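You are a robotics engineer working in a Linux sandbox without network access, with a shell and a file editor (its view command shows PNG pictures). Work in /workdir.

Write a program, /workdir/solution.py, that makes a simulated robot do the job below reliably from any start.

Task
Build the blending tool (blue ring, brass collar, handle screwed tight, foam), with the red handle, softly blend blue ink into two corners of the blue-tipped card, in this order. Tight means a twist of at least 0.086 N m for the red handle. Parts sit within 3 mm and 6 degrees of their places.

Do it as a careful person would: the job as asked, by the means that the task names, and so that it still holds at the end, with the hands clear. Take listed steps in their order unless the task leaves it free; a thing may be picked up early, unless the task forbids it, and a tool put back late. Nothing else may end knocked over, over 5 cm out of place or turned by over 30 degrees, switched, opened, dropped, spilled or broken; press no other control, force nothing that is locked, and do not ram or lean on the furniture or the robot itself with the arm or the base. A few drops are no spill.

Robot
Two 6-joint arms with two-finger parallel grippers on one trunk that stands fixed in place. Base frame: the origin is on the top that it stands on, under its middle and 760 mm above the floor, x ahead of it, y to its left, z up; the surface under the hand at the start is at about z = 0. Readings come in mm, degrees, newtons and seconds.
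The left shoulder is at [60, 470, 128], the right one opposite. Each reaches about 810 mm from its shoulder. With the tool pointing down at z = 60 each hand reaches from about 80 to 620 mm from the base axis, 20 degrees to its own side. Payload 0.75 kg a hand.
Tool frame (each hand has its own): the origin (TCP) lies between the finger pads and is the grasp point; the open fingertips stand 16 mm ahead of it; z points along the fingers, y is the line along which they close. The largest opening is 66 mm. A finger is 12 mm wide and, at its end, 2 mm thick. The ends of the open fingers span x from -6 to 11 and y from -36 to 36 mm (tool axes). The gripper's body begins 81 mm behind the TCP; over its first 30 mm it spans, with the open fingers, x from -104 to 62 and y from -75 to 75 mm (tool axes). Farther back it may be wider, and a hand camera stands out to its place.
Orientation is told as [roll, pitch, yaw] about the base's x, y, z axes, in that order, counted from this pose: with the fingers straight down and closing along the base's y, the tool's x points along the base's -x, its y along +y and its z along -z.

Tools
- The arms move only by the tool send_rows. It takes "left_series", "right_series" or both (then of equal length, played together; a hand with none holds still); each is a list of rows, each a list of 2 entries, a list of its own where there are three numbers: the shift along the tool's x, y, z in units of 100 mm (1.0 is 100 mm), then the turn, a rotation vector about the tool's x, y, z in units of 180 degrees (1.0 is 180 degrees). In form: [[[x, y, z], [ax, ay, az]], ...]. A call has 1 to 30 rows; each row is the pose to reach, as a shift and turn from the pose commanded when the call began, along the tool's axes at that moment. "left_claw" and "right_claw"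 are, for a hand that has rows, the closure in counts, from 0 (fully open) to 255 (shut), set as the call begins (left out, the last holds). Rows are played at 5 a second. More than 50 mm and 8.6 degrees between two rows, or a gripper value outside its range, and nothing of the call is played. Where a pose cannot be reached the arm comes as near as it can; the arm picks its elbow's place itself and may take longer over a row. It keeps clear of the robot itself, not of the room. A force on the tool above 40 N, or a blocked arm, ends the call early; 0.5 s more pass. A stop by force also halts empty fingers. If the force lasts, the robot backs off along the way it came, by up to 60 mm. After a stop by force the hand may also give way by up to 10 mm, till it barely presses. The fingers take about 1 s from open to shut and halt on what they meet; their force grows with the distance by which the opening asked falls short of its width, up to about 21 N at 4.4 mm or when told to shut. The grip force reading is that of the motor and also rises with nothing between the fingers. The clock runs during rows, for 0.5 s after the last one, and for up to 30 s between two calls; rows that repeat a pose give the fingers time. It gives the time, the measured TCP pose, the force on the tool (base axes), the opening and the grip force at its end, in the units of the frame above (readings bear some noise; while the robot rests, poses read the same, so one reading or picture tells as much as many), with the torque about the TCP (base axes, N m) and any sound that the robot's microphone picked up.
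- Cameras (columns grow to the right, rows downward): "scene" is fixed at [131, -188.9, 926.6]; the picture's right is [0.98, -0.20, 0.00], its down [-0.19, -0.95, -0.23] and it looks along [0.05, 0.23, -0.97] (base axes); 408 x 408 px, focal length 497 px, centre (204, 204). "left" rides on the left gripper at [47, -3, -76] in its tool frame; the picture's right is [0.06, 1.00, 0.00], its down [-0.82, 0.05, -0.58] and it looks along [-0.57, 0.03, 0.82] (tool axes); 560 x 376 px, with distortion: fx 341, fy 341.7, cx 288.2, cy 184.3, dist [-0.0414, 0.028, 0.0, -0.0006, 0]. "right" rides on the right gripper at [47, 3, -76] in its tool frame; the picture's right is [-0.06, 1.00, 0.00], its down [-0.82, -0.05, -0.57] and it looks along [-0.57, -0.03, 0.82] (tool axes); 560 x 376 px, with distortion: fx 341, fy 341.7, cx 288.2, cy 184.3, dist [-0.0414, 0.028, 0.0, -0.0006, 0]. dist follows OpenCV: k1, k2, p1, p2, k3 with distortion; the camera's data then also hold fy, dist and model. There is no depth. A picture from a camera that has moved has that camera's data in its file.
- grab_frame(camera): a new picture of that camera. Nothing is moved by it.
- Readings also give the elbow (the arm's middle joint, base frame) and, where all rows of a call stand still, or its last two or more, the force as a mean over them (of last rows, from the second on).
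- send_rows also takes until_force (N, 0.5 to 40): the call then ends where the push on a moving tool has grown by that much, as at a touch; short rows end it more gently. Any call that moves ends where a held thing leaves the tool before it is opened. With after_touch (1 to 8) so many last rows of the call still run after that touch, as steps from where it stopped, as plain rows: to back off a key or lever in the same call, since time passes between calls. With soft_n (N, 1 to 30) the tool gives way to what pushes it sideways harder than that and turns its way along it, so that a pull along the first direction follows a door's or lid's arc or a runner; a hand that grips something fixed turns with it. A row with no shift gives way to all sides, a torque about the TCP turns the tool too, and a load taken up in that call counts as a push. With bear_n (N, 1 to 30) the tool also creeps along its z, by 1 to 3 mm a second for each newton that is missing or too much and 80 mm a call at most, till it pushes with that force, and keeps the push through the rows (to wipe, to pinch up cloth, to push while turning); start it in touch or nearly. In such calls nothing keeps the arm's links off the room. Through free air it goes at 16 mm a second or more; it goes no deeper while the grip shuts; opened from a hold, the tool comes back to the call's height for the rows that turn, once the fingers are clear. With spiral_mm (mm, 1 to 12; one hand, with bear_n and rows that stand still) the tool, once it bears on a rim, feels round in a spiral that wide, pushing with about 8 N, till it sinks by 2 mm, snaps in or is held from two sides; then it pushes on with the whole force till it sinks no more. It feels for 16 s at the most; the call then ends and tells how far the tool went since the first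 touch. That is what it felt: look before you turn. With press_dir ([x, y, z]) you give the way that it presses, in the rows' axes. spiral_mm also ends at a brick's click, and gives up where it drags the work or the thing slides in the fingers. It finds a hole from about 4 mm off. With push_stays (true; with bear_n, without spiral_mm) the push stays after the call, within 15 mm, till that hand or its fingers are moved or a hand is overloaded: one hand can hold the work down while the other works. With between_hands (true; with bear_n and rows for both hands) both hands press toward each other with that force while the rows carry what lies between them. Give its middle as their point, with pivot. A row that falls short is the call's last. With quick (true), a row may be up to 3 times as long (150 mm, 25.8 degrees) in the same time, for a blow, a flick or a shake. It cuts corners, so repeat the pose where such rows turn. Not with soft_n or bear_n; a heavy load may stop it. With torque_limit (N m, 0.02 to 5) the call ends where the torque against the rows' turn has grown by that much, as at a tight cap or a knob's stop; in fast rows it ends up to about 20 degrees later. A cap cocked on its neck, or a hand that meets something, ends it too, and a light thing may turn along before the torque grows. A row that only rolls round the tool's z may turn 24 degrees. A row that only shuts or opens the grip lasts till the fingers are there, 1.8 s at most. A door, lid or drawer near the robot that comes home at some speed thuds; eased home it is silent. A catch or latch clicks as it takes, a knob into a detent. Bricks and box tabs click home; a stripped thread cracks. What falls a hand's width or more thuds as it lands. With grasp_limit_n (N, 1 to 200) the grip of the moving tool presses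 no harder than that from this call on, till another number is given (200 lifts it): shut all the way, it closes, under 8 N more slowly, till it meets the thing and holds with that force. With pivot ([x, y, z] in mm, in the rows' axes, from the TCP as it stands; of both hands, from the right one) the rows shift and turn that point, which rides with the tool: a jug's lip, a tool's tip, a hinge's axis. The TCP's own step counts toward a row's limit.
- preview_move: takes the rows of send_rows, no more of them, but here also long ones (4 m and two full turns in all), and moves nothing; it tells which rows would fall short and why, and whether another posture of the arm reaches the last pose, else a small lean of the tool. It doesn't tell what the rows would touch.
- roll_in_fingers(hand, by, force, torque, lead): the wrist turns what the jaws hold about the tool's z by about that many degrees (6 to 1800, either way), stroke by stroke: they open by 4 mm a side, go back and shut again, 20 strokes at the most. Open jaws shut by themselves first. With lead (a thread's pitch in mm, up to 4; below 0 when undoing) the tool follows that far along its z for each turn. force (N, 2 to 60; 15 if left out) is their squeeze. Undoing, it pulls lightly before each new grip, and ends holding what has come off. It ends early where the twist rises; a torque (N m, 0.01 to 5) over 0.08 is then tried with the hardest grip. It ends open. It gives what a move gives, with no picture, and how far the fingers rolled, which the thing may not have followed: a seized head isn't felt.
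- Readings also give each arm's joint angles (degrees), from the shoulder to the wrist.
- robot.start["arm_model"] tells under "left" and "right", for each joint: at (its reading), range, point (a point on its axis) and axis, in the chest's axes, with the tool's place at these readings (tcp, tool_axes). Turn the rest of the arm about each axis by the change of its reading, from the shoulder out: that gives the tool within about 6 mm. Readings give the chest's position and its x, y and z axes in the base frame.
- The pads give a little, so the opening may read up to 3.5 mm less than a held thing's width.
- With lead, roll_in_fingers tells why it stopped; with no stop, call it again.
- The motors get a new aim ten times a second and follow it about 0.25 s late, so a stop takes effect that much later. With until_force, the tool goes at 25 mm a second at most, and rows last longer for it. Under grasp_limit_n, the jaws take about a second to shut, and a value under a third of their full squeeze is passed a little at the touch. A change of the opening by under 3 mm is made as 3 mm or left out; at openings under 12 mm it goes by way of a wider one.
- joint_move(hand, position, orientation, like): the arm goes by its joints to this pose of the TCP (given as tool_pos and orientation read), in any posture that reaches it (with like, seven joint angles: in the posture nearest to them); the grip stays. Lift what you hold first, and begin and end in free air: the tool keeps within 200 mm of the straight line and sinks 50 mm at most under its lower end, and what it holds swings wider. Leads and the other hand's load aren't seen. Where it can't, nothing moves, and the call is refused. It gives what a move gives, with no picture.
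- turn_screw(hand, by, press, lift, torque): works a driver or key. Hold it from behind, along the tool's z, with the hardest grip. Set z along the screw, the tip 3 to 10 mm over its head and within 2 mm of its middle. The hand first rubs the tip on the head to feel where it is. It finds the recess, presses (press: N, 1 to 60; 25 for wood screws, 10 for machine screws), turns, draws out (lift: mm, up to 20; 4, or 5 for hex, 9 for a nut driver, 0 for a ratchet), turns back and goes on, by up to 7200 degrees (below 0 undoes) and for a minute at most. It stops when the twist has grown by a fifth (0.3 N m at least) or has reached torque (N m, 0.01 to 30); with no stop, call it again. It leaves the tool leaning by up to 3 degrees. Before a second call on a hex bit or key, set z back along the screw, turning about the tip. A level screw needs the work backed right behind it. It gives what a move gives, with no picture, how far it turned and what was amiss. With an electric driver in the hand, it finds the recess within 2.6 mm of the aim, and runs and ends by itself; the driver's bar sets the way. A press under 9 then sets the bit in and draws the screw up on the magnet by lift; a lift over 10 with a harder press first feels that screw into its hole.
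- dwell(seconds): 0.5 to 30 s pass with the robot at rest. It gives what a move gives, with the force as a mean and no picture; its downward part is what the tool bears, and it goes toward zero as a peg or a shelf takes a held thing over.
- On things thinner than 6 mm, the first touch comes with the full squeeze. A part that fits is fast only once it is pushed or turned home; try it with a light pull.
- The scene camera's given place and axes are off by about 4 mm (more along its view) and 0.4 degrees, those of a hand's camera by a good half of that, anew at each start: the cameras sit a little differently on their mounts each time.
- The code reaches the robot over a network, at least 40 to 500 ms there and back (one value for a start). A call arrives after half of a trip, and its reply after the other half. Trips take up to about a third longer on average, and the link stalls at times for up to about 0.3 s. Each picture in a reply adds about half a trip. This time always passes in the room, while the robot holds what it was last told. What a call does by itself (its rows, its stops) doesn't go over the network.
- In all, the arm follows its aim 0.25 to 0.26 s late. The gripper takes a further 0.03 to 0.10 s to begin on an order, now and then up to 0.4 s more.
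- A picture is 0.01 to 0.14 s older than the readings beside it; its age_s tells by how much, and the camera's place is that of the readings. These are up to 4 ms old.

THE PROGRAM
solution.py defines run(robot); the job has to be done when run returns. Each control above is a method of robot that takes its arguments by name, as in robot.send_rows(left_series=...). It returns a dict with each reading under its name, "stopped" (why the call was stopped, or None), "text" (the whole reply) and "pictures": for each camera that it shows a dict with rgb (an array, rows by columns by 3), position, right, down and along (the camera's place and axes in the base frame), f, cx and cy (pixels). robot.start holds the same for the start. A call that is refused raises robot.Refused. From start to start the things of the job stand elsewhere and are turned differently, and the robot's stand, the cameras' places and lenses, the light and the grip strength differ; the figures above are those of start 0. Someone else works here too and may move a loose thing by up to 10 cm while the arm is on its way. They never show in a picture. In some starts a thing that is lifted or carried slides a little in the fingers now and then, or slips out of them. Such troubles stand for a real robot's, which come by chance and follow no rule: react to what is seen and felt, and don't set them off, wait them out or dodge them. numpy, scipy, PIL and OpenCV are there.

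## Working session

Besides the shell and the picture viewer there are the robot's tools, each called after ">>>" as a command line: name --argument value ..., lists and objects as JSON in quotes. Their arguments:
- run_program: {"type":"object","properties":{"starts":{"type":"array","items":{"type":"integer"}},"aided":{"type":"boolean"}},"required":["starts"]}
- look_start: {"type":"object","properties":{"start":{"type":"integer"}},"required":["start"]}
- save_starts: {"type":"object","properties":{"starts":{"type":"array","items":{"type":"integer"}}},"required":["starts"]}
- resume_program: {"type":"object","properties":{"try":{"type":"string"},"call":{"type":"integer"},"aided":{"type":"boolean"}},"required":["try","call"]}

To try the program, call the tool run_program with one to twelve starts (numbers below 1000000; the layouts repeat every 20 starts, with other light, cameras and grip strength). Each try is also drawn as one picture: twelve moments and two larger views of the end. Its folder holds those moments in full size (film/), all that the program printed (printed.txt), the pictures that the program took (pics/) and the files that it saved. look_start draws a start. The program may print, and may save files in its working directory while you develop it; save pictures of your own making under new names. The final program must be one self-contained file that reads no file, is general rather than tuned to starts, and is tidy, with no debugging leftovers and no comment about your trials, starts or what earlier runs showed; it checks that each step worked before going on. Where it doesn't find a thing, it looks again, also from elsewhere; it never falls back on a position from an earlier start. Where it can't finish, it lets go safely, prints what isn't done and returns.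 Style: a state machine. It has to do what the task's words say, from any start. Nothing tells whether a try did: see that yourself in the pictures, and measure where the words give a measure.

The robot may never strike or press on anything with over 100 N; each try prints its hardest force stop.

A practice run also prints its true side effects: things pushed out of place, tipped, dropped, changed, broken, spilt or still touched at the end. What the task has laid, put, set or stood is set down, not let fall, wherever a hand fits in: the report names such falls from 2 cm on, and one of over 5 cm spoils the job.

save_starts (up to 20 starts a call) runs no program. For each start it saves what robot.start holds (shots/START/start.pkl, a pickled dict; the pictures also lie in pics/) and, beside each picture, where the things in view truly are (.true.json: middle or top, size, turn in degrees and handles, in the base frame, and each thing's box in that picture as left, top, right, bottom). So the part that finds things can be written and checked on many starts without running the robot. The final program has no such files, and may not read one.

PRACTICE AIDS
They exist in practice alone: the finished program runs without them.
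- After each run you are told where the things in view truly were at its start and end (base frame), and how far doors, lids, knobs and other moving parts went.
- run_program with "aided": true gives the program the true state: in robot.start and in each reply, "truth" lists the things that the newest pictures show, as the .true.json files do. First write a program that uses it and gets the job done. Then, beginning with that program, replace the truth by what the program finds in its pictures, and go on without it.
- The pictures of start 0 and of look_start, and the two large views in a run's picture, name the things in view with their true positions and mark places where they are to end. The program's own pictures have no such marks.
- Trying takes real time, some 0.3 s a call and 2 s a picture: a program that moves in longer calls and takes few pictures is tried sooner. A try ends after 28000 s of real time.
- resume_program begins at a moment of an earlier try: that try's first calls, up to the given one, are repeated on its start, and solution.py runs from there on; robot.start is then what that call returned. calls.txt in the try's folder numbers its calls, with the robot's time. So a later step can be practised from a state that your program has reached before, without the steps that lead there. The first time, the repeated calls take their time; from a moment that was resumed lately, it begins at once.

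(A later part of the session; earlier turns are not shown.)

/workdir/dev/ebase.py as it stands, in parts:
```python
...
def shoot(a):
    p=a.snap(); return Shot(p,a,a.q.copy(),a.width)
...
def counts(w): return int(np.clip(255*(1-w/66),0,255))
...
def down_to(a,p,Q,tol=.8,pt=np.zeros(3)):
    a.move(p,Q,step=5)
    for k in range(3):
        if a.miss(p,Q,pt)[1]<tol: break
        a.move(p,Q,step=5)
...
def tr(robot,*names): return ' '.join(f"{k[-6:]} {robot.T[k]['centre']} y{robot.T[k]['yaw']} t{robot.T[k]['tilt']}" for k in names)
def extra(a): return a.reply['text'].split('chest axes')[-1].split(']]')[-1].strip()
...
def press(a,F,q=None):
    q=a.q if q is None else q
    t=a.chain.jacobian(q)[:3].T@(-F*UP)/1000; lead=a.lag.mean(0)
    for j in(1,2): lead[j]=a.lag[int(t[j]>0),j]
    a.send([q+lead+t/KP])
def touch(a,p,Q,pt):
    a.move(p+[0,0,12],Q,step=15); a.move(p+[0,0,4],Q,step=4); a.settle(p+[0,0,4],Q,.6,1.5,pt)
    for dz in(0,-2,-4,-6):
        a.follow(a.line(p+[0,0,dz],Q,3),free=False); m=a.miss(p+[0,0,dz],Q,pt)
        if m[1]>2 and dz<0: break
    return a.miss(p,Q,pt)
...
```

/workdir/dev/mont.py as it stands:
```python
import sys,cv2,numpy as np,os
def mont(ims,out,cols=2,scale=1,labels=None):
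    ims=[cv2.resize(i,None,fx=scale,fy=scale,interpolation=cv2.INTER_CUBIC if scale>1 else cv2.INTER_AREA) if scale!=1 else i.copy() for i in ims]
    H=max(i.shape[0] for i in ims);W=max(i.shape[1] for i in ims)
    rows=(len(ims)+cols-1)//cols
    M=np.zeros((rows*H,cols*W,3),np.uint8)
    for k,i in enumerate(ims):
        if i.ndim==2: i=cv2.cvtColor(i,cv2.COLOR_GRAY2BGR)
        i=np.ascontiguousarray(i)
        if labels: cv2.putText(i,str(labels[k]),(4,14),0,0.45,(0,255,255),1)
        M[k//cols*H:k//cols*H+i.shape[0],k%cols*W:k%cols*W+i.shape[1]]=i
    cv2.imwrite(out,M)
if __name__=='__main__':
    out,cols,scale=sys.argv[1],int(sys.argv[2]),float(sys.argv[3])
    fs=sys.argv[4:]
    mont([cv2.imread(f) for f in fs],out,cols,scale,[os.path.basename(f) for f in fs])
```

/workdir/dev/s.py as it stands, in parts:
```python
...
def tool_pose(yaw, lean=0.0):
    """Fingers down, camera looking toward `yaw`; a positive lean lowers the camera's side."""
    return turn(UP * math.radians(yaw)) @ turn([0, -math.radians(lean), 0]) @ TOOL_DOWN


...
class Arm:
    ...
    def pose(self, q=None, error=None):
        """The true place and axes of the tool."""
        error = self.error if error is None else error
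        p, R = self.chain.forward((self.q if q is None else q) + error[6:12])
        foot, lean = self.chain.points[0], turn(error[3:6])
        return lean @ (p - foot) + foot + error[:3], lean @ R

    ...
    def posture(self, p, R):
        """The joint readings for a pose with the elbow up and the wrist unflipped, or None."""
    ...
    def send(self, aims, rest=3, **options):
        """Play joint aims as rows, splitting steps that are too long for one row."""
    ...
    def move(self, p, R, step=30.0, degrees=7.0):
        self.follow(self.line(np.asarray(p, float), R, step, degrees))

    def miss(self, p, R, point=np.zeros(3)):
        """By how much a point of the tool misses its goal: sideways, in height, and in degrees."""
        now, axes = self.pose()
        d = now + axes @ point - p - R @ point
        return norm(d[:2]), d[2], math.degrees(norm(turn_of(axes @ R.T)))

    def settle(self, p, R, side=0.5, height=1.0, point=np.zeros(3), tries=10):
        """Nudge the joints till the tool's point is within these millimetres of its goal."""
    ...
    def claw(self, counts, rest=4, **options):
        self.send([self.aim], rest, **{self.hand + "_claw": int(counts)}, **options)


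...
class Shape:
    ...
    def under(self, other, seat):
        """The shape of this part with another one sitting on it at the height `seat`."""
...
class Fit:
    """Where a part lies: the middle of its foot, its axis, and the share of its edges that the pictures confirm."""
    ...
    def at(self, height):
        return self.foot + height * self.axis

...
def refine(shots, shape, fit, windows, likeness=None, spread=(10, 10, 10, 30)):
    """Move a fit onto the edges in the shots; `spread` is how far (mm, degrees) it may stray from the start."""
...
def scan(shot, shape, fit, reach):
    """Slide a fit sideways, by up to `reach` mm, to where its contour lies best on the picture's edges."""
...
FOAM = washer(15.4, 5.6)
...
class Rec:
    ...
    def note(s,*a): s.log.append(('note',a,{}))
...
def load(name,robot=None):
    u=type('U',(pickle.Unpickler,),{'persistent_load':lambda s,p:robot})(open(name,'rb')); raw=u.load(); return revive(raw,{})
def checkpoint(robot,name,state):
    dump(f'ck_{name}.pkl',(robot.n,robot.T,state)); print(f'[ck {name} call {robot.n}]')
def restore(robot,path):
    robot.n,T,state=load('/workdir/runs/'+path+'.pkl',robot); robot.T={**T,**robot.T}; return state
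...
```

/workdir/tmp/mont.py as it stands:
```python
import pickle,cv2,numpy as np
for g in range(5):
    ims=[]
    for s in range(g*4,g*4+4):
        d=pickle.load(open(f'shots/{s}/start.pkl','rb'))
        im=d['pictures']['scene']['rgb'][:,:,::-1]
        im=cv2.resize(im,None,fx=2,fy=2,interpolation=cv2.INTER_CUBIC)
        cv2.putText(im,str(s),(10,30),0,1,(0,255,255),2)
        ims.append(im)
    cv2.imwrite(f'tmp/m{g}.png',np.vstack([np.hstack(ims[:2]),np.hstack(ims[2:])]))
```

```bash
cd /workdir; cat dev/ck.py dev/ebase.py dev/viz.py; cat dev/e12.py
```

```text
import pickle, time, os
np.set_printoptions(precision=2,suppress=True,linewidth=200)
class Rec:
    """dev wrapper: logs every call"""
    def __init__(s,robot):
        s._r=robot; s.start=robot.start; s.Refused=robot.Refused; s.log=[('start',{},robot.start)]; s.n=0; s.T={}; s.eat(robot.start)
    def eat(s,o):
        for t in o.get('truth',[]): s.T[t['name']]=t
    def __getattr__(s,name):
        f=getattr(s._r,name)
        def g(**kw):
            s.n+=1; o=f(**kw); s.eat(o); s.log.append((name,kw,{k:v for k,v in o.items() if k!='text' or name not in('send_rows','grab_frame')})); return o
        return g
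    def note(s,*a): s.log.append(('note',a,{}))
class Pk(pickle.Pickler):
    def persistent_id(s,o): return 'robot' if isinstance(o,Rec) else None
    def reducer_override(s,o):
        if isinstance(o,type) or type(o).__name__ not in globals() or not isinstance(globals()[type(o).__name__],type) or isinstance(o,Rotation): return NotImplemented
        return (dict,(),None,None,iter([('__cls__',type(o).__name__),('__id__',id(o)),('d',{k:v for k,v in o.__dict__.items() if k not in('grain','maps','image','free')})]))
def revive(o,memo):
    if isinstance(o,dict) and '__cls__' in o:
        if id(o) not in memo:
            c=globals()[o['__cls__']]; x=memo[id(o)]=c.__new__(c)
            x.__dict__.update({k:revive(v,memo) for k,v in o['d'].items()})
            if c is View: x.grain=None
            if c is Shot: x.prepare()
        return memo[id(o)]
    if isinstance(o,dict): return {k:revive(v,memo) for k,v in o.items()}
    if isinstance(o,(list,tuple)): return type(o)(revive(v,memo) for v in o)
    return o
def dump(name,o): Pk(open(name,'wb')).dump(o)
def load(name,robot=None):
    u=type('U',(pickle.Unpickler,),{'persistent_load':lambda s,p:robot})(open(name,'rb')); raw=u.load(); return revive(raw,{})
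def checkpoint(robot,name,state):
    dump(f'ck_{name}.pkl',(robot.n,robot.T,state)); print(f'[ck {name} call {robot.n}]')
def restore(robot,path):
    robot.n,T,state=load('/workdir/runs/'+path+'.pkl',robot); robot.T={**T,**robot.T}; return state
def run(robot):
    robot=Rec(robot)
    try: main(robot)
    finally: dump('log.pkl',robot.log)
W=(4,4,3,2,1,.7,.5,.5)
def shoot(a):
    p=a.snap(); return Shot(p,a,a.q.copy(),a.width)
def redness(s):
    if 'red' not in s.maps: s.maps['red']=np.clip((s.image[...,0]-s.image[...,1])/(s.image.sum(-1)+10)/.45,0,1)
    return s.maps['red']
def counts(w): return int(np.clip(255*(1-w/66),0,255))
def calib(a,cal):
    c=np.array([260,-130,0] if a.hand=='right' else [260,110,0]); V=[]
    for dx,dy,z,yaw,lean,side in[(-40,0,220,0,-15,0),(-20,-60,180,45,0,0),(-20,60,170,-45,-10,0),(60,60,130,-110,-25,0),(40,-60,120,110,15,0),(0,0,130,20,-10,28),(0,0,130,-20,-10,-28),(-40,0,110,0,25,0)]:
        p=c+[dx,dy,z]; Q=turn(heading(yaw)*math.radians(side))@tool_pose(yaw,lean)
        try: a.move(p,Q)
        except Trouble as e: print(e); continue
        v=View(a.snap(),a,a.q.copy()); print(cal.add(v),end=' ')
    print(a.error[:3],np.degrees(a.error[3:12]),a.error[12:15])
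def pull_in(a,p,Q):
    p=np.array(p,float)
    for k in range(30):
        if a.posture(p,Q) is not None: break
        p=p+5*unit(at_height(a.shoulder-p,0))
    return p
def travel(a,p,Q,safe=90):
    now,axes=a.pose(); path=[]; q=None
    for pp,QQ in ([(pull_in(a,at_height(now,safe),axes),axes)] if now[2]<safe-5 else [])+([(pull_in(a,at_height(p,safe),Q),Q)] if p[2]<safe-5 else [])+[(np.array(p,float),Q)]:
        path+=a.line(pp,QQ,start=q); q=path[-1]
    a.follow(path)
def rough(robot,a,shot,name,shape,z=None):
    c=np.array(robot.T[name]['centre'],float)
    if z is not None: c[2]=z
    return refine([shot],shape,scan(shot,shape,Fit(c),14),(1.5,1,.7,.5),spread=(5,5,.2,.01))
def look(robot,a,name,shape,z=None,h=70):
    S=[]
    for yaw in(70,0):
        c=np.array(robot.T[name]['centre'],float)
        travel(a,pull_in(a,at_height(c,h),tool_pose(yaw)),tool_pose(yaw),70); S.append(shoot(a))
    f=refine(S,shape,rough(robot,a,S[-1],name,shape,z),(1,.7,.5,.5),spread=(5,5,.2,.01))
    print(name,f.foot,f.axis,'%.2f'%f.support,'truth',robot.T[name]['centre']); robot.note('fit',S,shape,f); return f
def down_to(a,p,Q,tol=.8,pt=np.zeros(3)):
    a.move(p,Q,step=5)
    for k in range(3):
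        if a.miss(p,Q,pt)[1]<tol: break
        a.move(p,Q,step=5)
def look_handle(robot,a,h=80):
    S=[]
    for yaw in(70,0):
        c=np.array(robot.T['red handle']['centre'],float)
        travel(a,pull_in(a,at_height(c,h),tool_pose(yaw)),tool_pose(yaw),70); S.append(shoot(a))
    s=S[-1]; m=redness(s)>.6; n,lab,st,ce=cv2.connectedComponentsWithStats(m.astype(np.uint8)); k=1+np.argmax(st[1:,4])
    P=s.hit(np.argwhere(lab==k)[:,::-1],9); mu=P.mean(0); ax=np.linalg.eigh(np.cov(P.T))[1][:,2]
    F=[refine(S,HANDLE,Fit(mu-28*ax*g,ax*g),W,redness) for g in(1,-1)]; f=max(F,key=lambda f:f.support)
    f2=refine(S,HANDLE,f,(1,.7,.5,.5))
    print('handle',f.foot,f.axis,[x.support for x in F],f2.foot,f2.axis,f2.support); robot.note('fit',S,HANDLE,f); return f
def in_hand(robot,a,shape,loc,ax,like=None,spread=(3,3,3,6),w=W):
    s=shoot(a); tp,tR=s.tool
    g=refine([s],shape,Fit(tp+tR@loc,tR@ax),w,like,spread); robot.note('fit',[s],shape,g)
    l2,a2=tR.T@(g.foot-tp),tR.T@g.axis; print('in hand',loc,l2,ax,a2,'%.2f'%g.support); return l2,a2
H1=HEAD.under(RING,19); H2=H1.under(COLLAR,27); H3=H2.under(HANDLE,35)
def tr(robot,*names): return ' '.join(f"{k[-6:]} {robot.T[k]['centre']} y{robot.T[k]['yaw']} t{robot.T[k]['tilt']}" for k in names)
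def extra(a): return a.reply['text'].split('chest axes')[-1].split(']]')[-1].strip()
ROLL=np.radians([0,0,0,0,0,1])
def shift(a,d):
    J=a.chain.jacobian(a.q); return np.linalg.solve(J,np.r_[d,0,0,0])
def twist(robot,a,n=6):
    v=[]
    for k in range(n):
        o=robot.dwell(seconds=.5); v.append([read_rotation(o['right_orientation'])[:,2]@o['right_moment'],read_rotation(o['left_orientation'])[:,0]@o['left_moment']])
    return np.round(np.mean(v,0),3).tolist(),np.round(np.std(v,0),3).tolist()
def with_roll(a,p,Q,deg):
    q=a.posture(p,Q); return Q@turn([0,0,math.radians(deg)-q[5]])
KP=np.degrees([5,5,5,1.2,1.2,.1])
def press(a,F,q=None):
    q=a.q if q is None else q
    t=a.chain.jacobian(q)[:3].T@(-F*UP)/1000; lead=a.lag.mean(0)
    for j in(1,2): lead[j]=a.lag[int(t[j]>0),j]
    a.send([q+lead+t/KP])
def touch(a,p,Q,pt):
    a.move(p+[0,0,12],Q,step=15); a.move(p+[0,0,4],Q,step=4); a.settle(p+[0,0,4],Q,.6,1.5,pt)
    for dz in(0,-2,-4,-6):
        a.follow(a.line(p+[0,0,dz],Q,3),free=False); m=a.miss(p+[0,0,dz],Q,pt)
        if m[1]>2 and dz<0: break
    return a.miss(p,Q,pt)
H4=FOAM.under(H3,5.6) if False else None
from mont import mont
def overlay(shot,items,size=45,z=4,sil=False):
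    c=shot.project(items[0][1].at(items[0][0].height/2)); r=size*shot.scale(items[0][1].foot)/2; S=z*60
    k=S/(2*r); M=np.array([[k,0,S/2-k*c[0]],[0,k,S/2-k*c[1]]])
    im=cv2.warpAffine(np.ascontiguousarray(shot.rgb[:,:,::-1]),M,(S,S),flags=cv2.INTER_CUBIC)
    for shape,fit in items:
        for u in shot.project(shape.contour(fit,shot.p,sil)[0]):
            v=M@np.r_[u,1]; cv2.circle(im,(int(round(v[0])),int(round(v[1]))),1,(0,255,0),-1)
    return im
def replay(run,ncal=8):
    import pickle
    L=pickle.load(open(f'runs/{run}/log.pkl','rb'))
    class Rb: start=L[0][2]
    arms=[Arm(Rb,'left'),Arm(Rb,'right')]; A=dict(left=arms[0],right=arms[1]); V={'left':[],'right':[]}; T={}; cal=None
    for n,kw,o in L:
        for t in o.get('truth',[]): T.setdefault(t['name'],t)
        if 'left_tool_pos' in o:
            for a in arms:a.read(o)
        if n=='start': continue
        for c,p in o.get('pictures',{}).items():
            if c=='scene': cal=cal or Calibration(arms,p)
            else: v=View(p,A[c],A[c].q.copy()); v.width=A[c].width; V[c].append(v)
    return L,A,V,T,cal
def scatter(x,y,c=None,title='',S=340):
    im=np.full((S,S,3),255,np.uint8); x0,x1,y0,y1=x.min(),x.max(),y.min(),y.max(); f=lambda a,b:(int(10+(a-x0)/(x1-x0)*(S-20)),int(S-10-(b-y0)/(y1-y0)*(S-30)))
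    cv2.line(im,f(x0,0),f(x1,0),(200,200,200)); cv2.line(im,f(0,y0),f(0,y1),(200,200,200))
    for k in range(len(x)): cv2.circle(im,f(x[k],y[k]),2,(0,0,0) if c is None else c[k],-1)
    cv2.putText(im,'%s x%.2f..%.2f y%.2f..%.2f'%(title,x0,x1,y0,y1),(4,12),0,.42,(0,0,0)); return im
def main(robot):
    L,R,cal,loc=restore(robot,'017_start0/ck_held')
    R.send([R.aim+ROLL*160]); o=[]
    for k in range(9):
        R.send([R.aim+ROLL*9],0); o.append((round(math.degrees(R.q[5])),round(math.degrees(R.aim[5]-R.q[5]),1),round(read_rotation(R.reply['right_orientation'])[:,2]@R.reply['right_moment'],2)))
    print(np.array(o).T); shoot(L); print(tr(robot,'red handle','wooden head'))
    R.send([R.aim-ROLL*2])
    L.claw(counts(52)); p,Q=L.pose(); L.move(p-55*Q[:,2],Q); S=[shoot(L)]; L.move(p-110*Q[:,2],Q); S.append(shoot(L))
    tp,tR=R.pose(); guess=Fit(tp+tR@loc,-tR[:,2]); g=refine(S,H3,guess,(3,2,1.5,1,.7,.5),spread=(5,5,5,1)); robot.note('fit',S,H3,g); print('seen by left',g.foot-guess.foot,g.axis-guess.axis,g.support)
    L.move([300,400,250],tool_pose(0))
    c=np.array(robot.T['fresh foam disc']['centre'])+[4,8,-3]; Q=tool_pose(0)
    R.move(c+[0,45,110],Q); s=shoot(R); f=refine([s],FOAM,scan(s,FOAM,Fit(c),10),(1.5,1,.7,.5),spread=(5,5,.3,.01)); robot.note('fit',[s],FOAM,f); print('foam',f.foot,f.support)
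    loc,ax=in_hand(robot,R,H3,loc,-UP,None,(2,2,2,1),(2,1.5,1,.7,.5))
    checkpoint(robot,'tight',(L,R,cal,loc,ax))
    for F in(4,8,14,20):
        p=at_height(f.foot,15)-Q@loc; R.move(p+[0,0,25],Q); print(F,np.array(touch(R,p,Q,loc)),end=' '); press(R,F); print(np.array(R.miss(p,Q,loc)),R.reply['right_ft_force'],extra(R))
        R.move(p+[0,0,30],Q,step=8); shoot(R); print(tr(robot,'fresh foam disc','wooden head'))
        if robot.T['fresh foam disc']['centre'][2]>25: break
    checkpoint(robot,'foam',(L,R,cal,loc,ax))
    spot=np.array([290,-10,0.]); loc=loc+[0,0,5.6]; p=spot-Q@loc; R.move(p+[0,0,40],Q); shoot(R); print(np.array(touch(R,p,Q,loc))); R.send([R.q+R.lag.mean(0)]); R.claw(counts(36)); R.move(p+[0,0,90],Q); shoot(R)
    print(tr(robot,'fresh foam disc','wooden head')); R.move([280,-330,220],Q)
    for p in([290,190,200],[270,320,200],[370,130,90],[230,230,90]): L.move(p,tool_pose(0,-10)); shoot(L)
    checkpoint(robot,'stood',(L,R,cal,spot))
```

```bash
cd /workdir; ls runs/020_start0 runs/020_start0/pics | tail -50; cat start0/pics/000_scene.true.json 2>/dev/null | head -5; python -c "
import json
for t in json.load(open('shots/0/pics/000_scene.true.json')): print(t)
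" | cut -c1-400
```

```text
runs/020_start0:
calls.txt
ck_foam.pkl
ck_stood.pkl
ck_tight.pkl
film
film.png
log.pkl
pics
printed.txt
solution.py

runs/020_start0/pics:
389_scene.json
389_scene.png
401_left.json
401_left.png
405_left.json
405_left.png
407_left.json
407_left.png
410_right.json
410_right.png
411_right.json
411_right.png
421_right.json
421_right.png
423_right.json
423_right.png
432_right.json
432_right.png
436_left.json
436_left.png
438_left.json
438_left.png
440_left.json
440_left.png
442_left.json
442_left.png
time_s
things
```

View /workdir/start0/pics/000_scene.png

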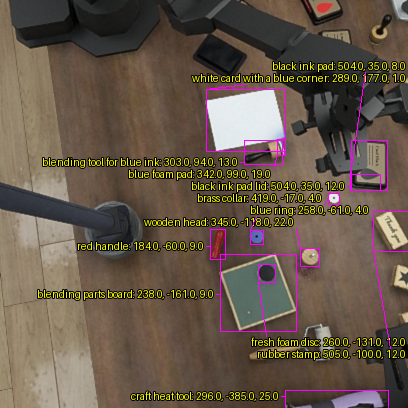

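```bash
cd /workdir; python dev/mont.py tmp/b.png 2 1 runs/020_start0/pics/436_left.png runs/020_start0/pics/438_left.png runs/020_start0/pics/440_left.png runs/020_start0/pics/442_left.png; python -c "
import json
for t in json.load(open('shots/0/pics/000_scene.true.json'))['things']: print(t)
" | cut -c1-300
```

```text
{'name': 'wooden head', 'centre': [345.0, -118.0, 22.0], 'size': [31.0, 31.0, 43.0], 'yaw': -4.0, 'tilt': 0, 'foot_top_z': [0.0, 43.0], 'box': [300, 248, 319, 266]}
{'name': 'blue ring', 'centre': [258.0, -61.0, 4.0], 'size': [25.0, 24.0, 8.0], 'yaw': 131.0, 'tilt': 0, 'foot_top_z': [0.0, 8.0], 'box': [250, 230, 263, 244]}
{'name': 'brass collar', 'centre': [419.0, -17.0, 4.0], 'size': [19.0, 18.0, 8.0], 'yaw': -79.0, 'tilt': 0, 'foot_top_z': [0.0, 8.0], 'box': [328, 193, 339, 204]}
{'name': 'fresh foam disc', 'centre': [260.0, -131.0, 12.0], 'size': [32.0, 32.0, 6.0], 'yaw': -83.0, 'tilt': 180, 'foot_top_z': [9.0, 15.0], 'box': [258, 264, 275, 282]}
{'name': 'red handle', 'centre': [184.0, -60.0, 9.0], 'size': [19.0, 19.0, 56.0], 'yaw': 156.0, 'tilt': 89, 'foot_top_z': [-4.0, 22.0], 'box': [210, 229, 225, 259]}
{'name': 'white card with a blue corner', 'centre': [289.0, 177.0, 1.0], 'corners': [[359.0, 122.0, 0.0], [359.0, 230.0, 0.0], [220.0, 231.0, 0.0], [219.0, 123.0, 0.0]], 'top_z': 1.0, 'own_corners': [[220.0, 231.0, 0.0], [219.0, 123.0, 0.0], [359.0, 122.0, 0.0], [359.0, 230.0, 0.0]], 'lies_open': 1.
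{'name': 'blue foam pad', 'centre': [342.0, 99.0, 19.0], 'size': [32.0, 32.0, 6.0], 'yaw': -84.0, 'tilt': 81, 'foot_top_z': [0.0, 37.0], 'box': [277, 139, 285, 155]}
{'name': 'blending tool for blue ink', 'centre': [303.0, 94.0, 13.0], 'size': [31.0, 31.0, 72.0], 'yaw': -84.0, 'tilt': 99, 'foot_top_z': [-10.0, 35.0], 'box': [244, 140, 282, 164]}
{'name': 'black ink pad lid', 'centre': [504.0, 35.0, 12.0], 'size': [96.0, 69.0, 14.0], 'yaw': -106.0, 'tilt': 0, 'foot_top_z': [5.0, 19.0], 'box': [351, 140, 387, 190]}
{'name': 'black ink pad', 'centre': [504.0, 35.0, 8.0], 'size': [96.0, 69.0, 16.0], 'yaw': -106.0, 'tilt': 0, 'foot_top_z': [0.0, 16.0], 'box': [350, 174, 380, 190]}
{'name': 'teal ink pad lid', 'centre': [500.0, 160.0, 12.0], 'size': [96.0, 69.0, 14.0], 'yaw': -87.0, 'tilt': 0, 'foot_top_z': [5.0, 19.0]}
{'name': 'rubber stamp', 'centre': [505.0, -100.0, 12.0], 'size': [66.0, 32.0, 24.0], 'yaw': -76.0, 'tilt': 0, 'foot_top_z': [0.0, 24.0], 'box': [373, 211, 408, 251]}
{'name': 'teal ink pad', 'centre': [500.0, 160.0, 8.0], 'size': [96.0, 69.0, 16.0], 'yaw': -87.0, 'tilt': 0, 'foot_top_z': [0.0, 16.0]}
{'name': 'heat tool switch', 'centre': [355.0, -386.0, 55.0], 'moves': 'turns', 'axis': [0.0, -1.0, -0.01], 'pivot': [355.0, -386.0, 52.0], 'now': -12.0, 'shut_open': [-12.0, 12.0]}
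{'name': 'blending parts board', 'centre': [238.0, -161.0, 9.0], 'size': [110.0, 110.0, 17.0], 'yaw': 97.0, 'tilt': 0, 'foot_top_z': [0.0, 17.0], 'box': [220, 254, 296, 331]}
{'name': 'craft heat tool', 'centre': [296.0, -385.0, 25.0], 'size': [60.0, 204.0, 53.0], 'yaw': -90.0, 'tilt': 1, 'foot_top_z': [-2.0, 52.0], 'box': [285, 390, 388, 408]}
```

View /workdir/tmp/b.png

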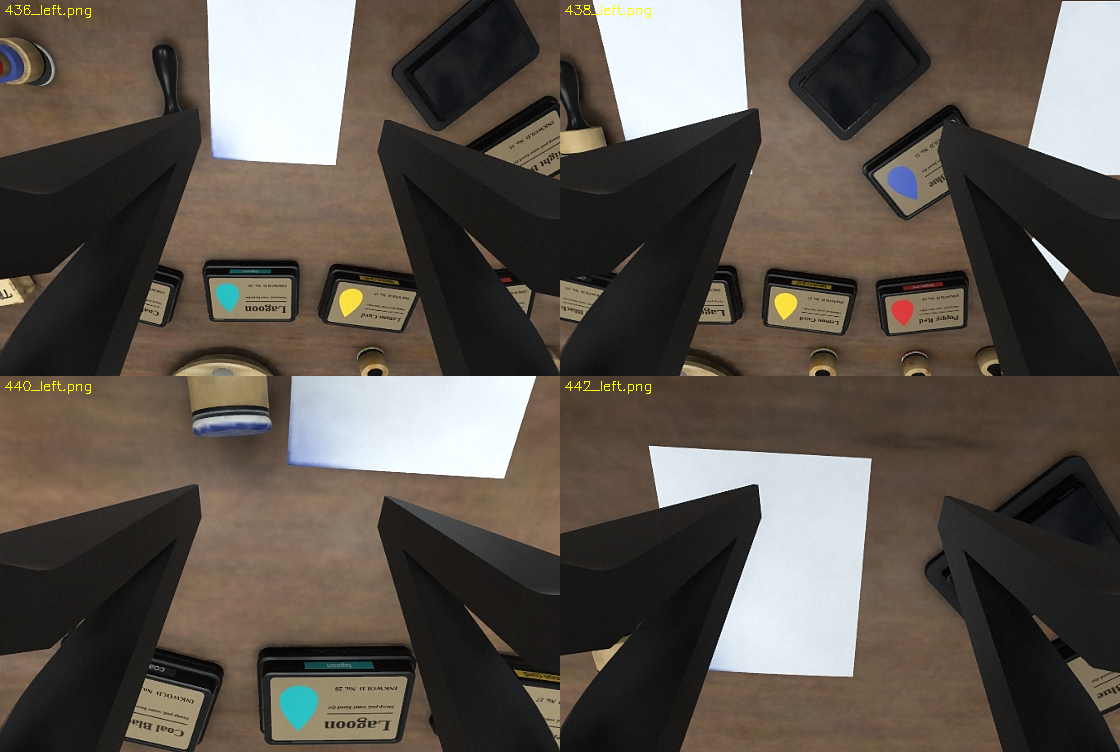

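```bash
cd /workdir; cat src/*.py dev/ck.py dev/ebase.py dev/viz.py > dev/s.py; cd dev; python -c "
from s import *
n,T,st=load('../runs/020_start0/ck_stood.pkl')
for k,t in T.items():
    if any(w in k for w in ('card','blue','foam','head','handle','collar')): print(t)
print(list(T))
"; tail -40 ../runs/020_start0/printed.txt
```

```text
{'name': 'wooden head', 'centre': [285.0, -16.0, 28.0], 'size': [31.0, 31.0, 43.0], 'yaw': 83.0, 'tilt': 1, 'foot_top_z': [6.0, 50.0]}
{'name': 'blue ring', 'centre': [285.0, -17.0, 29.0], 'size': [25.0, 24.0, 8.0], 'yaw': -138.0, 'tilt': 1, 'foot_top_z': [25.0, 34.0]}
{'name': 'brass collar', 'centre': [285.0, -17.0, 37.0], 'size': [19.0, 18.0, 8.0], 'yaw': 8.0, 'tilt': 1, 'foot_top_z': [33.0, 42.0]}
{'name': 'fresh foam disc', 'centre': [288.0, -14.0, 3.0], 'size': [32.0, 32.0, 6.0], 'yaw': -83.0, 'tilt': 180, 'foot_top_z': [0.0, 6.0]}
{'name': 'red handle', 'centre': [285.0, -15.0, 69.0], 'size': [19.0, 19.0, 56.0], 'yaw': -128.0, 'tilt': 1, 'foot_top_z': [41.0, 98.0]}
{'name': 'white card with a blue corner', 'centre': [289.0, 177.0, 1.0], 'corners': [[359.0, 122.0, 0.0], [359.0, 230.0, 0.0], [220.0, 231.0, 0.0], [219.0, 123.0, 0.0]], 'top_z': 1.0, 'own_corners': [[220.0, 231.0, 0.0], [219.0, 123.0, 0.0], [359.0, 122.0, 0.0], [359.0, 230.0, 0.0]], 'lies_open': 1.0}
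{'name': 'blue foam pad', 'centre': [342.0, 99.0, 19.0], 'size': [32.0, 32.0, 6.0], 'yaw': -84.0, 'tilt': 81, 'foot_top_z': [0.0, 37.0]}
{'name': 'blending tool for blue ink', 'centre': [303.0, 94.0, 13.0], 'size': [31.0, 31.0, 72.0], 'yaw': -84.0, 'tilt': 99, 'foot_top_z': [-10.0, 35.0]}
{'name': 'blue ink pad lid', 'centre': [343.0, 385.0, 7.0], 'size': [96.0, 69.0, 14.0], 'yaw': -49.0, 'tilt': 0, 'foot_top_z': [0.0, 14.0]}
{'name': 'blue ink pad', 'centre': [267.0, 321.0, 8.0], 'size': [96.0, 69.0, 16.0], 'yaw': -44.0, 'tilt': 0, 'foot_top_z': [0.0, 16.0]}
{'name': 'blank white card', 'centre': [275.0, 525.0, 1.0], 'corners': [[348.0, 475.0, 0.0], [342.0, 583.0, 0.0], [203.0, 575.0, 0.0], [208.0, 467.0, 0.0]], 'top_z': 1.0, 'own_corners': [[203.0, 575.0, 0.0], [208.0, 467.0, 0.0], [348.0, 475.0, 0.0], [342.0, 583.0, 0.0]], 'lies_open': 1.0}
{'name': 'cream card', 'centre': [270.0, 665.0, 1.0], 'corners': [[342.0, 716.0, 0.0], [202.0, 721.0, 0.0], [198.0, 613.0, 0.0], [338.0, 609.0, 0.0]], 'top_z': 1.0, 'own_corners': [[202.0, 721.0, 0.0], [198.0, 613.0, 0.0], [338.0, 609.0, 0.0], [342.0, 716.0, 0.0]], 'lies_open': 1.0}
['wooden head', 'blue ring', 'brass collar', 'fresh foam disc', 'red handle', 'white card with a blue corner', 'blue foam pad', 'blending tool for blue ink', 'black ink pad lid', 'black ink pad', 'teal ink pad lid', 'rubber stamp', 'teal ink pad', 'heat tool switch', 'blending parts board', 'craft heat tool', 'blue ink pad lid', 'blue ink pad', 'rubber roller', 'ink roller', 'red ink pad lid', 'red ink pad', 'flower stamp', 'embosser die', 'seal embosser', 'star stamp', 'blank white card', 'stamp scrubbing pad', 'white gift tag blank', 'cream card', 'kraft gift tag blank', 'yellow ink pad lid', 'yellow ink pad', 'craft heat tool cord']
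[[18.   28.   37.   46.   55.   64.   72.   81.   91.  ]
 [ 0.5   0.2  -0.   -0.1  -0.1   0.2   0.8   0.5  -0.  ]
 [-0.12 -0.09 -0.05 -0.05 -0.09 -0.1  -0.18 -0.15 -0.14]]
handle [271.0, -42.0, 189.0] y-154.0 t28 n head [281.0, -25.0, 153.0] y60.0 t28
seen by left [-1.48 -1.03 -0.34] [-0.02 -0.   -0.01] 0.4970419575421979
foam [ 263.26 -125.15    9.07] 0.9171202903797926
in hand [-1.18  0.52 56.88] [-1.75  0.18 58.17] [-0. -0. -1.] [ 0.01  0.   -1.  ] 0.28
[ck tight call 354]
4 [ 0.52 -1.32  0.18] [ 0.26 -1.64  0.18] [1.7, 2.2, 10.4] 
m disc [261.0, -130.0, 44.0] y-83.0 t179 n head [257.0, -133.0, 69.0] y83.0 t1
[ck foam call 363]
[ 2.11 -1.47  0.24]
m disc [288.0, -14.0, 3.0] y-83.0 t180 n head [285.0, -16.0, 28.0] y83.0 t1
[ck stood call 383]
```

```bash
cd /workdir; cat > dev/e13.py <<'EOF'
H4=FOAM.under(H3,5.6)
def tq(a): return np.round(a.reply[a.hand+'_ft_force'],1)
def main(robot):
    L,R,cal,spot=restore(robot,'020_start0/ck_stood')
    S=[]
    for yaw,d in((60,(-0,0)),(-40,(0,0))):
        L.move([290,-10,150],tool_pose(yaw,10)); S.append(shoot(L))
    f=refine(S,H3,scan(S[-1],H3,Fit([289,-8,5.6]),10),(1.5,1,.7,.5),spread=(5,5,.3,1)); robot.note('fit',S,H3,f); print('tool',f.foot,f.axis,f.support)
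    Q=tool_pose(0); L.claw(counts(36)); p=f.at(35+20)
    L.move(p+[0,0,60],Q); L.settle(p+[0,0,60],Q,.7,3); down_to(L,p,Q); L.settle(p,Q,.6,1.5); L.claw(255,6); print('width',L.width)
    tp,tR=L.pose(); loc=tR.T@(f.at(-5.6)-tp); print(loc)
    L.move(p+[0,0,50],Q); shoot(L); print(tr(robot,'fresh foam disc','wooden head'))
    checkpoint(robot,'lheld',(L,R,cal,loc))
    pad=np.array([267+4,321+8,16.])
    L.move(pad-Q@loc+[0,0,40],Q); shoot(L); print(np.array(touch(L,pad-Q@loc,Q,loc)),tq(L)); shoot(L); print(tr(robot,'fresh foam disc','blue ink pad'))
    for k in range(3):
        press(L,8); print(np.array(L.miss(pad-Q@loc,Q,loc)),tq(L),extra(L))
        L.move(pad-Q@loc+[0,0,8],Q); touch(L,pad-Q@loc,Q,loc)
    L.move(pad-Q@loc+[0,0,50],Q)
    # show the foam to the scene/right camera
    L.move([300,60,170],tool_pose(90,60)); robot.grab_frame(camera='scene')
    R.move([300,-150,200],tool_pose(-90,-50)); shoot(R); R.move([280,-330,220],tool_pose(0))
    checkpoint(robot,'inked',(L,R,cal,loc))
    c=np.array([359+4,230+8,1.])+[-3,-3,0]; p=c-Q@loc
    L.move(p+[0,0,50],Q); print(np.array(touch(L,p,Q,loc)),tq(L)); press(L,4)
    base=L.aim.copy(); d=np.radians([1,0,0,0,0,0])*1.5
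    L.send([base+d*s for s in (.5,1,.5,0,-.5,-1,-.5,0)*3]); print(np.array(L.miss(p,Q,loc)),tq(L))
    L.move(p+[0,0,30],Q); L.move([330,170,120],Q); shoot(L); print(robot.T['white card with a blue corner'])
    L.move([380,300,120],Q); shoot(L)
EOF
cat src/*.py dev/ck.py dev/ebase.py dev/e13.py > solution.py; sed -i 's/^H4=FOAM.under(H3,5.6) if False else None//' dev/ebase.py; cd dev; python -c "
from s import *
n,T,(L,R,cal,spot)=load('../runs/020_start0/ck_stood.pkl')
for a,p,Q in ((L,[300,60,170],tool_pose(90,60)),(L,[300,60,170],tool_pose(90,-60)),(R,[300,-150,200],tool_pose(-90,-50)),(R,[300,-150,200],tool_pose(90,50)),(R,[300,-150,200],tool_pose(-90,50))):
    q=a.posture(np.array(p,float),Q); print(Q[:,2],None if q is None else np.degrees(q))
"
```

```text
[ 0.    0.87 -0.5 ] None
[-0.   -0.87 -0.5 ] [ 46.83   4.27 116.33  77.69  37.36  80.28]
[-0.    0.77 -0.64] [ 33.61  -9.12 119.45  53.44  54.72  96.31]
[ 0.    0.77 -0.64] [ 33.64  -9.11 119.39  53.29  54.73 -83.55]
[ 0.   -0.77 -0.64] None
```

```bash
cd /workdir; sed -i 's/L.move(\[300,60,170\],tool_pose(90,60))/L.move([300,60,170],tool_pose(90,-60))/; s/R.move(\[300,-150,200\],tool_pose(-90,-50))/R.move([300,-90,150],tool_pose(90,50))/' dev/e13.py; cat src/*.py dev/ck.py dev/ebase.py dev/e13.py > solution.py
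```

```text
(no output)
```

>>> resume_program --try "020_start0" --call 383 --aided true

```text
start 0: the program ran to its end; ended at 736 s after 85 calls; force stops 0; side effects: kit collar is still touched; picture: runs/021_start0/film.png
truly, at the start (base frame, mm): wooden head middle [345.0, -118.0, 22.0], turned -4.0 degrees; blue ring middle [258.0, -61.0, 4.0], turned 131.0 degrees; brass collar middle [419.0, -17.0, 4.0], turned -79.0 degrees; fresh foam disc middle [260.0, -131.0, 12.0], turned -83.0 degrees; red handle middle [184.0, -60.0, 9.0], turned 156.0 degrees; white card with a blue corner middle [289.0, 177.0, 1.0], its own corners [[220.0, 231.0, 0.0], [219.0, 123.0, 0.0], [359.0, 122.0, 0.0], [359.0, 230.0, 0.0]], 100% lying open; blue foam pad middle [342.0, 99.0, 19.0], turned -84.0 degrees; blending tool for blue ink middle [303.0, 94.0, 13.0], turned -84.0 degrees; black ink pad lid middle [504.0, 35.0, 12.0], turned -106.0 degrees; black ink pad middle [504.0, 35.0, 8.0], turned -106.0 degrees; teal ink pad lid middle [500.0, 160.0, 12.0], turned -87.0 degrees; rubber stamp middle [505.0, -100.0, 12.0], turned -76.0 degrees; teal ink pad middle [500.0, 160.0, 8.0], turned -87.0 degrees; heat tool switch middle [355.0, -386.0, 55.0], turned to -12.0 degrees (shut -12.0, open 12.0); blending parts board middle [238.0, -161.0, 9.0], turned 97.0 degrees; craft heat tool middle [296.0, -385.0, 25.0], turned -90.0 degrees
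truly, at the end (base frame, mm): wooden head middle [367.0, 290.0, 88.0], turned 75.0 degrees; blue ring middle [368.0, 290.0, 89.0], turned -146.0 degrees; brass collar middle [367.0, 290.0, 97.0], turned 1.0 degrees; fresh foam disc middle [371.0, 292.0, 63.0], turned -90.0 degrees; red handle middle [368.0, 291.0, 129.0], turned -139.0 degrees; white card with a blue corner middle [288.0, 176.0, 1.0], its own corners [[217.0, 230.0, 0.0], [218.0, 122.0, 0.0], [358.0, 123.0, 0.0], [357.0, 231.0, 0.0]], 100% lying open; blue ink pad lid middle [343.0, 385.0, 7.0], turned -49.0 degrees; blue ink pad middle [263.0, 322.0, 8.0], turned -44.0 degrees; yellow ink pad lid middle [504.0, 282.0, 12.0], turned -97.0 degrees; yellow ink pad middle [504.0, 282.0, 8.0], turned -97.0 degrees; heat tool switch middle [355.0, -386.0, 55.0], turned to -12.0 degrees (shut -12.0, open 12.0); red ink pad lid middle [500.0, 405.0, 12.0], turned -79.0 degrees; red ink pad middle [500.0, 405.0, 8.0], turned -79.0 degrees; craft heat tool middle [296.0, -385.0, 25.0], turned -90.0 degrees; teal ink pad lid middle [500.0, 160.0, 12.0], turned -87.0 degrees; teal ink pad middle [500.0, 160.0, 8.0], turned -87.0 degrees
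truly, parts that move: heat tool switch turns from -12 (shut) to 12 (open) degrees: -12 at the start, -12 to -12 on the way, -12 at the end; rubber roller turns from 0 (shut) to 360 (open) degrees: 1.8 at the start, 1.8 to 1.8 on the way, 1.8 at the end
tool [295.87 -13.68   5.58] [0.01 0.   1.  ] 0.2425909277323018
width 16.7
[ 0.28  0.37 59.54]
m disc [289.0, -18.0, 47.0] y-84.0 t179 n head [285.0, -21.0, 72.0] y82.0 t0
[ck lheld call 401]
[2.24 0.07 0.71] [ 1.4  0.3 13.5]
m disc [265.0, 323.0, 18.0] y-84.0 t180 nk pad [267.0, 321.0, 8.0] y-44.0 t0
[ 2.12 -0.1   0.93] [ 1.  -0.4 12.8] 
[ 2.43 -1.43  0.63] [-0.8  0.2 12.5] 
[ 2.24 -2.5   0.66] [ 1.2 -0.4 13. ] 
[ck inked call 445]
[ 2.04 -2.89  0.54] [-1.1  0.2 13.3]
[ 3.16 -3.15  1.05] [-1.2  1.5 11.5]
{'name': 'white card with a blue corner', 'centre': [288.0, 176.0, 1.0], 'corners': [[358.0, 123.0, 0.0], [357.0, 231.0, 0.0], [217.0, 230.0, 0.0], [218.0, 122.0, 0.0]], 'top_z': 1.0, 'own_corners': [[217.0, 230.0, 0.0], [218.0, 122.0, 0.0], [358.0, 123.0, 0.0], [357.0, 231.0, 0.0]], 'lies_open': 1.0}
```

```bash
cd /workdir; ls runs/021_start0/pics/*.png; python dev/mont.py tmp/b.png 3 0.75 $(ls runs/021_start0/pics/*.png | tail -9)
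```

```text
runs/021_start0/pics/443_left.png
runs/021_start0/pics/445_left.png
runs/021_start0/pics/447_left.png
runs/021_start0/pics/462_left.png
runs/021_start0/pics/464_left.png
runs/021_start0/pics/469_left.png
runs/021_start0/pics/504_scene.png
runs/021_start0/pics/506_right.png
runs/021_start0/pics/529_left.png
runs/021_start0/pics/531_left.png
```

View /workdir/tmp/b.png

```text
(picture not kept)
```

```bash
cd /workdir; python -c "
import cv2,numpy as np
P='runs/021_start0/pics/'
def crop(f,x,y,w,z): return cv2.resize(cv2.imread(P+f)[y:y+w,x:x+w],None,fx=z,fy=z,interpolation=cv2.INTER_CUBIC)
a=crop('506_right.png',245,130,120,3); b=crop('529_left.png',320,0,120,3); c=crop('504_scene.png',235,130,60,6)
cv2.imwrite('tmp/b.png',np.hstack([a,b,c]))
print(cv2.imread(P+'506_right.png')[175,305], cv2.imread(P+'529_left.png')[100:112:3,370:385:4])
"
```

```text
[48 23 19] [[[255 255 255]
  [254 255 254]
  [254 254 252]
  [254 254 254]]

 [[255 255 255]
  [254 254 253]
  [255 253 254]
  [255 255 255]]

 [[255 255 255]
  [253 253 253]
  [254 255 254]
  [255 255 253]]

 [[115 124 138]
  [118 130 142]
  [163 173 182]
  [176 183 191]]]
```

View /workdir/tmp/b.png

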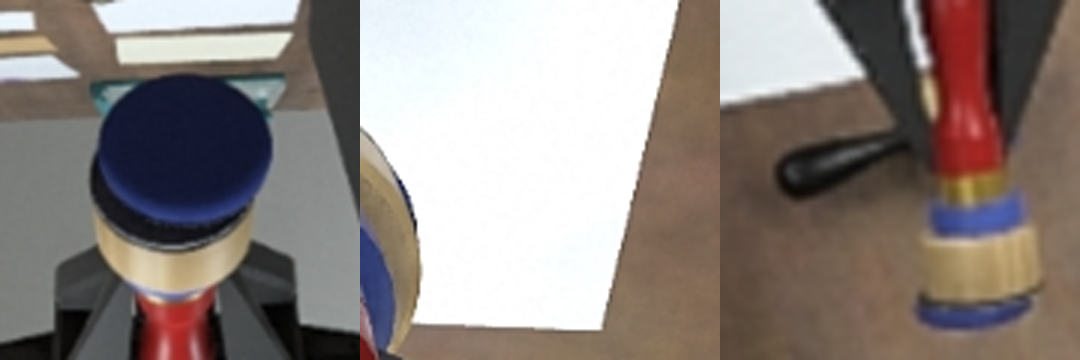

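View /workdir/runs/021_start0/film.png

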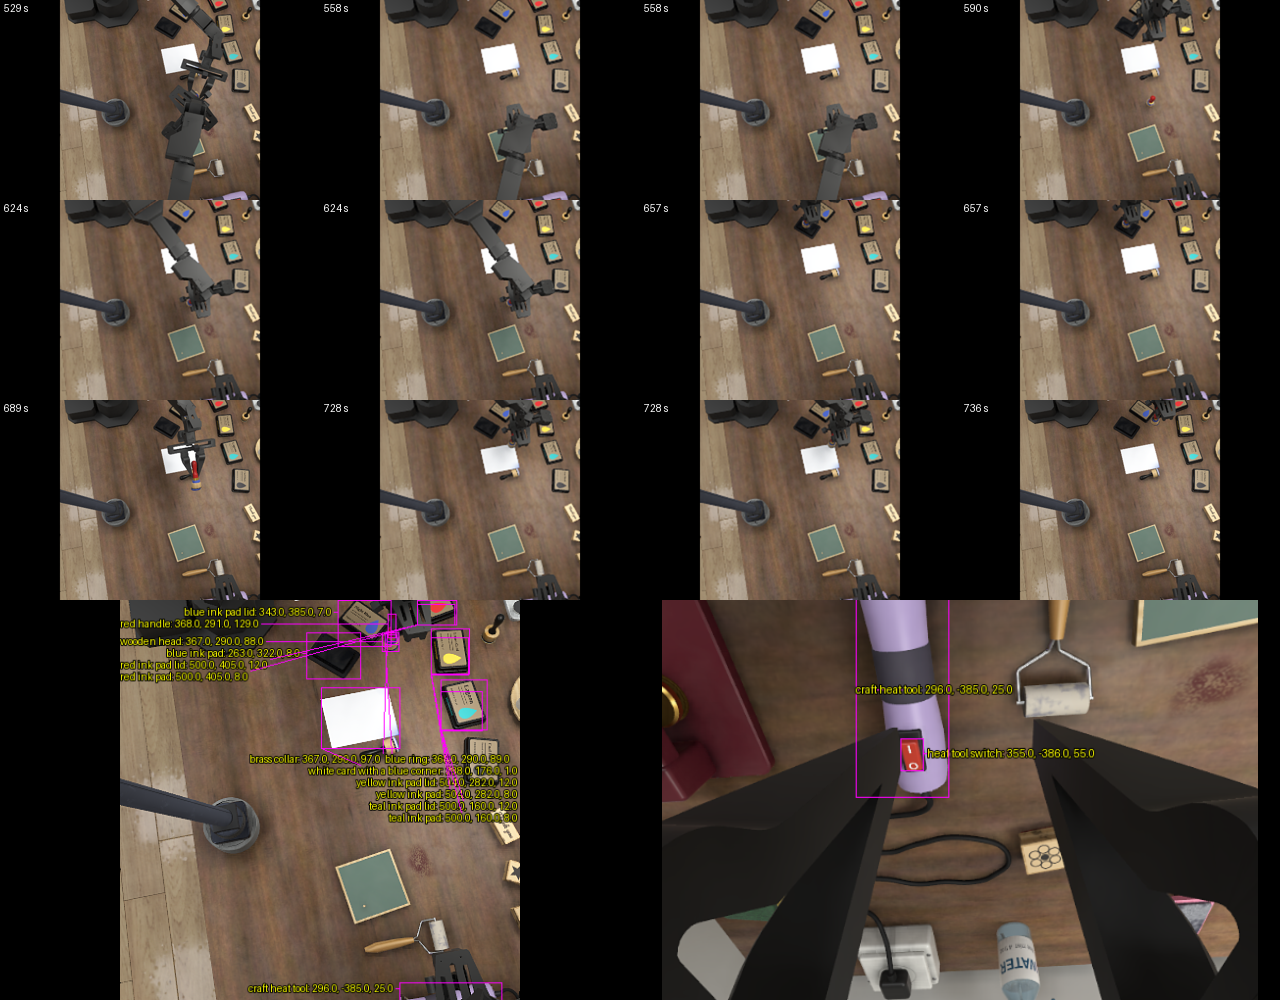

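```bash
cd /workdir; ls runs/021_start0/film; tail -22 runs/021_start0/calls.txt | cut -c1-160
```

```text
00_529s.png
01_558s.png
02_558s.png
03_590s.png
04_624s.png
05_624s.png
06_657s.png
07_657s.png
08_689s.png
09_728s.png
10_728s.png
11_736s.png
447 703.4 s send_rows
448 705.2 s send_rows
449 706.5 s send_rows
450 707.9 s send_rows
451 709.3 s send_rows
452 710.6 s send_rows
453 712.0 s send_rows
454 713.4 s send_rows
455 714.7 s send_rows
456 716.1 s send_rows
457 717.6 s send_rows
458 719.0 s send_rows
459 720.6 s send_rows
460 722.1 s send_rows
461 723.5 s send_rows
462 728.1 s send_rows
463 730.2 s send_rows
464 731.8 s send_rows
465 733.5 s send_rows
466 733.6 s grab_frame
467 735.8 s send_rows
468 735.8 s grab_frame
```

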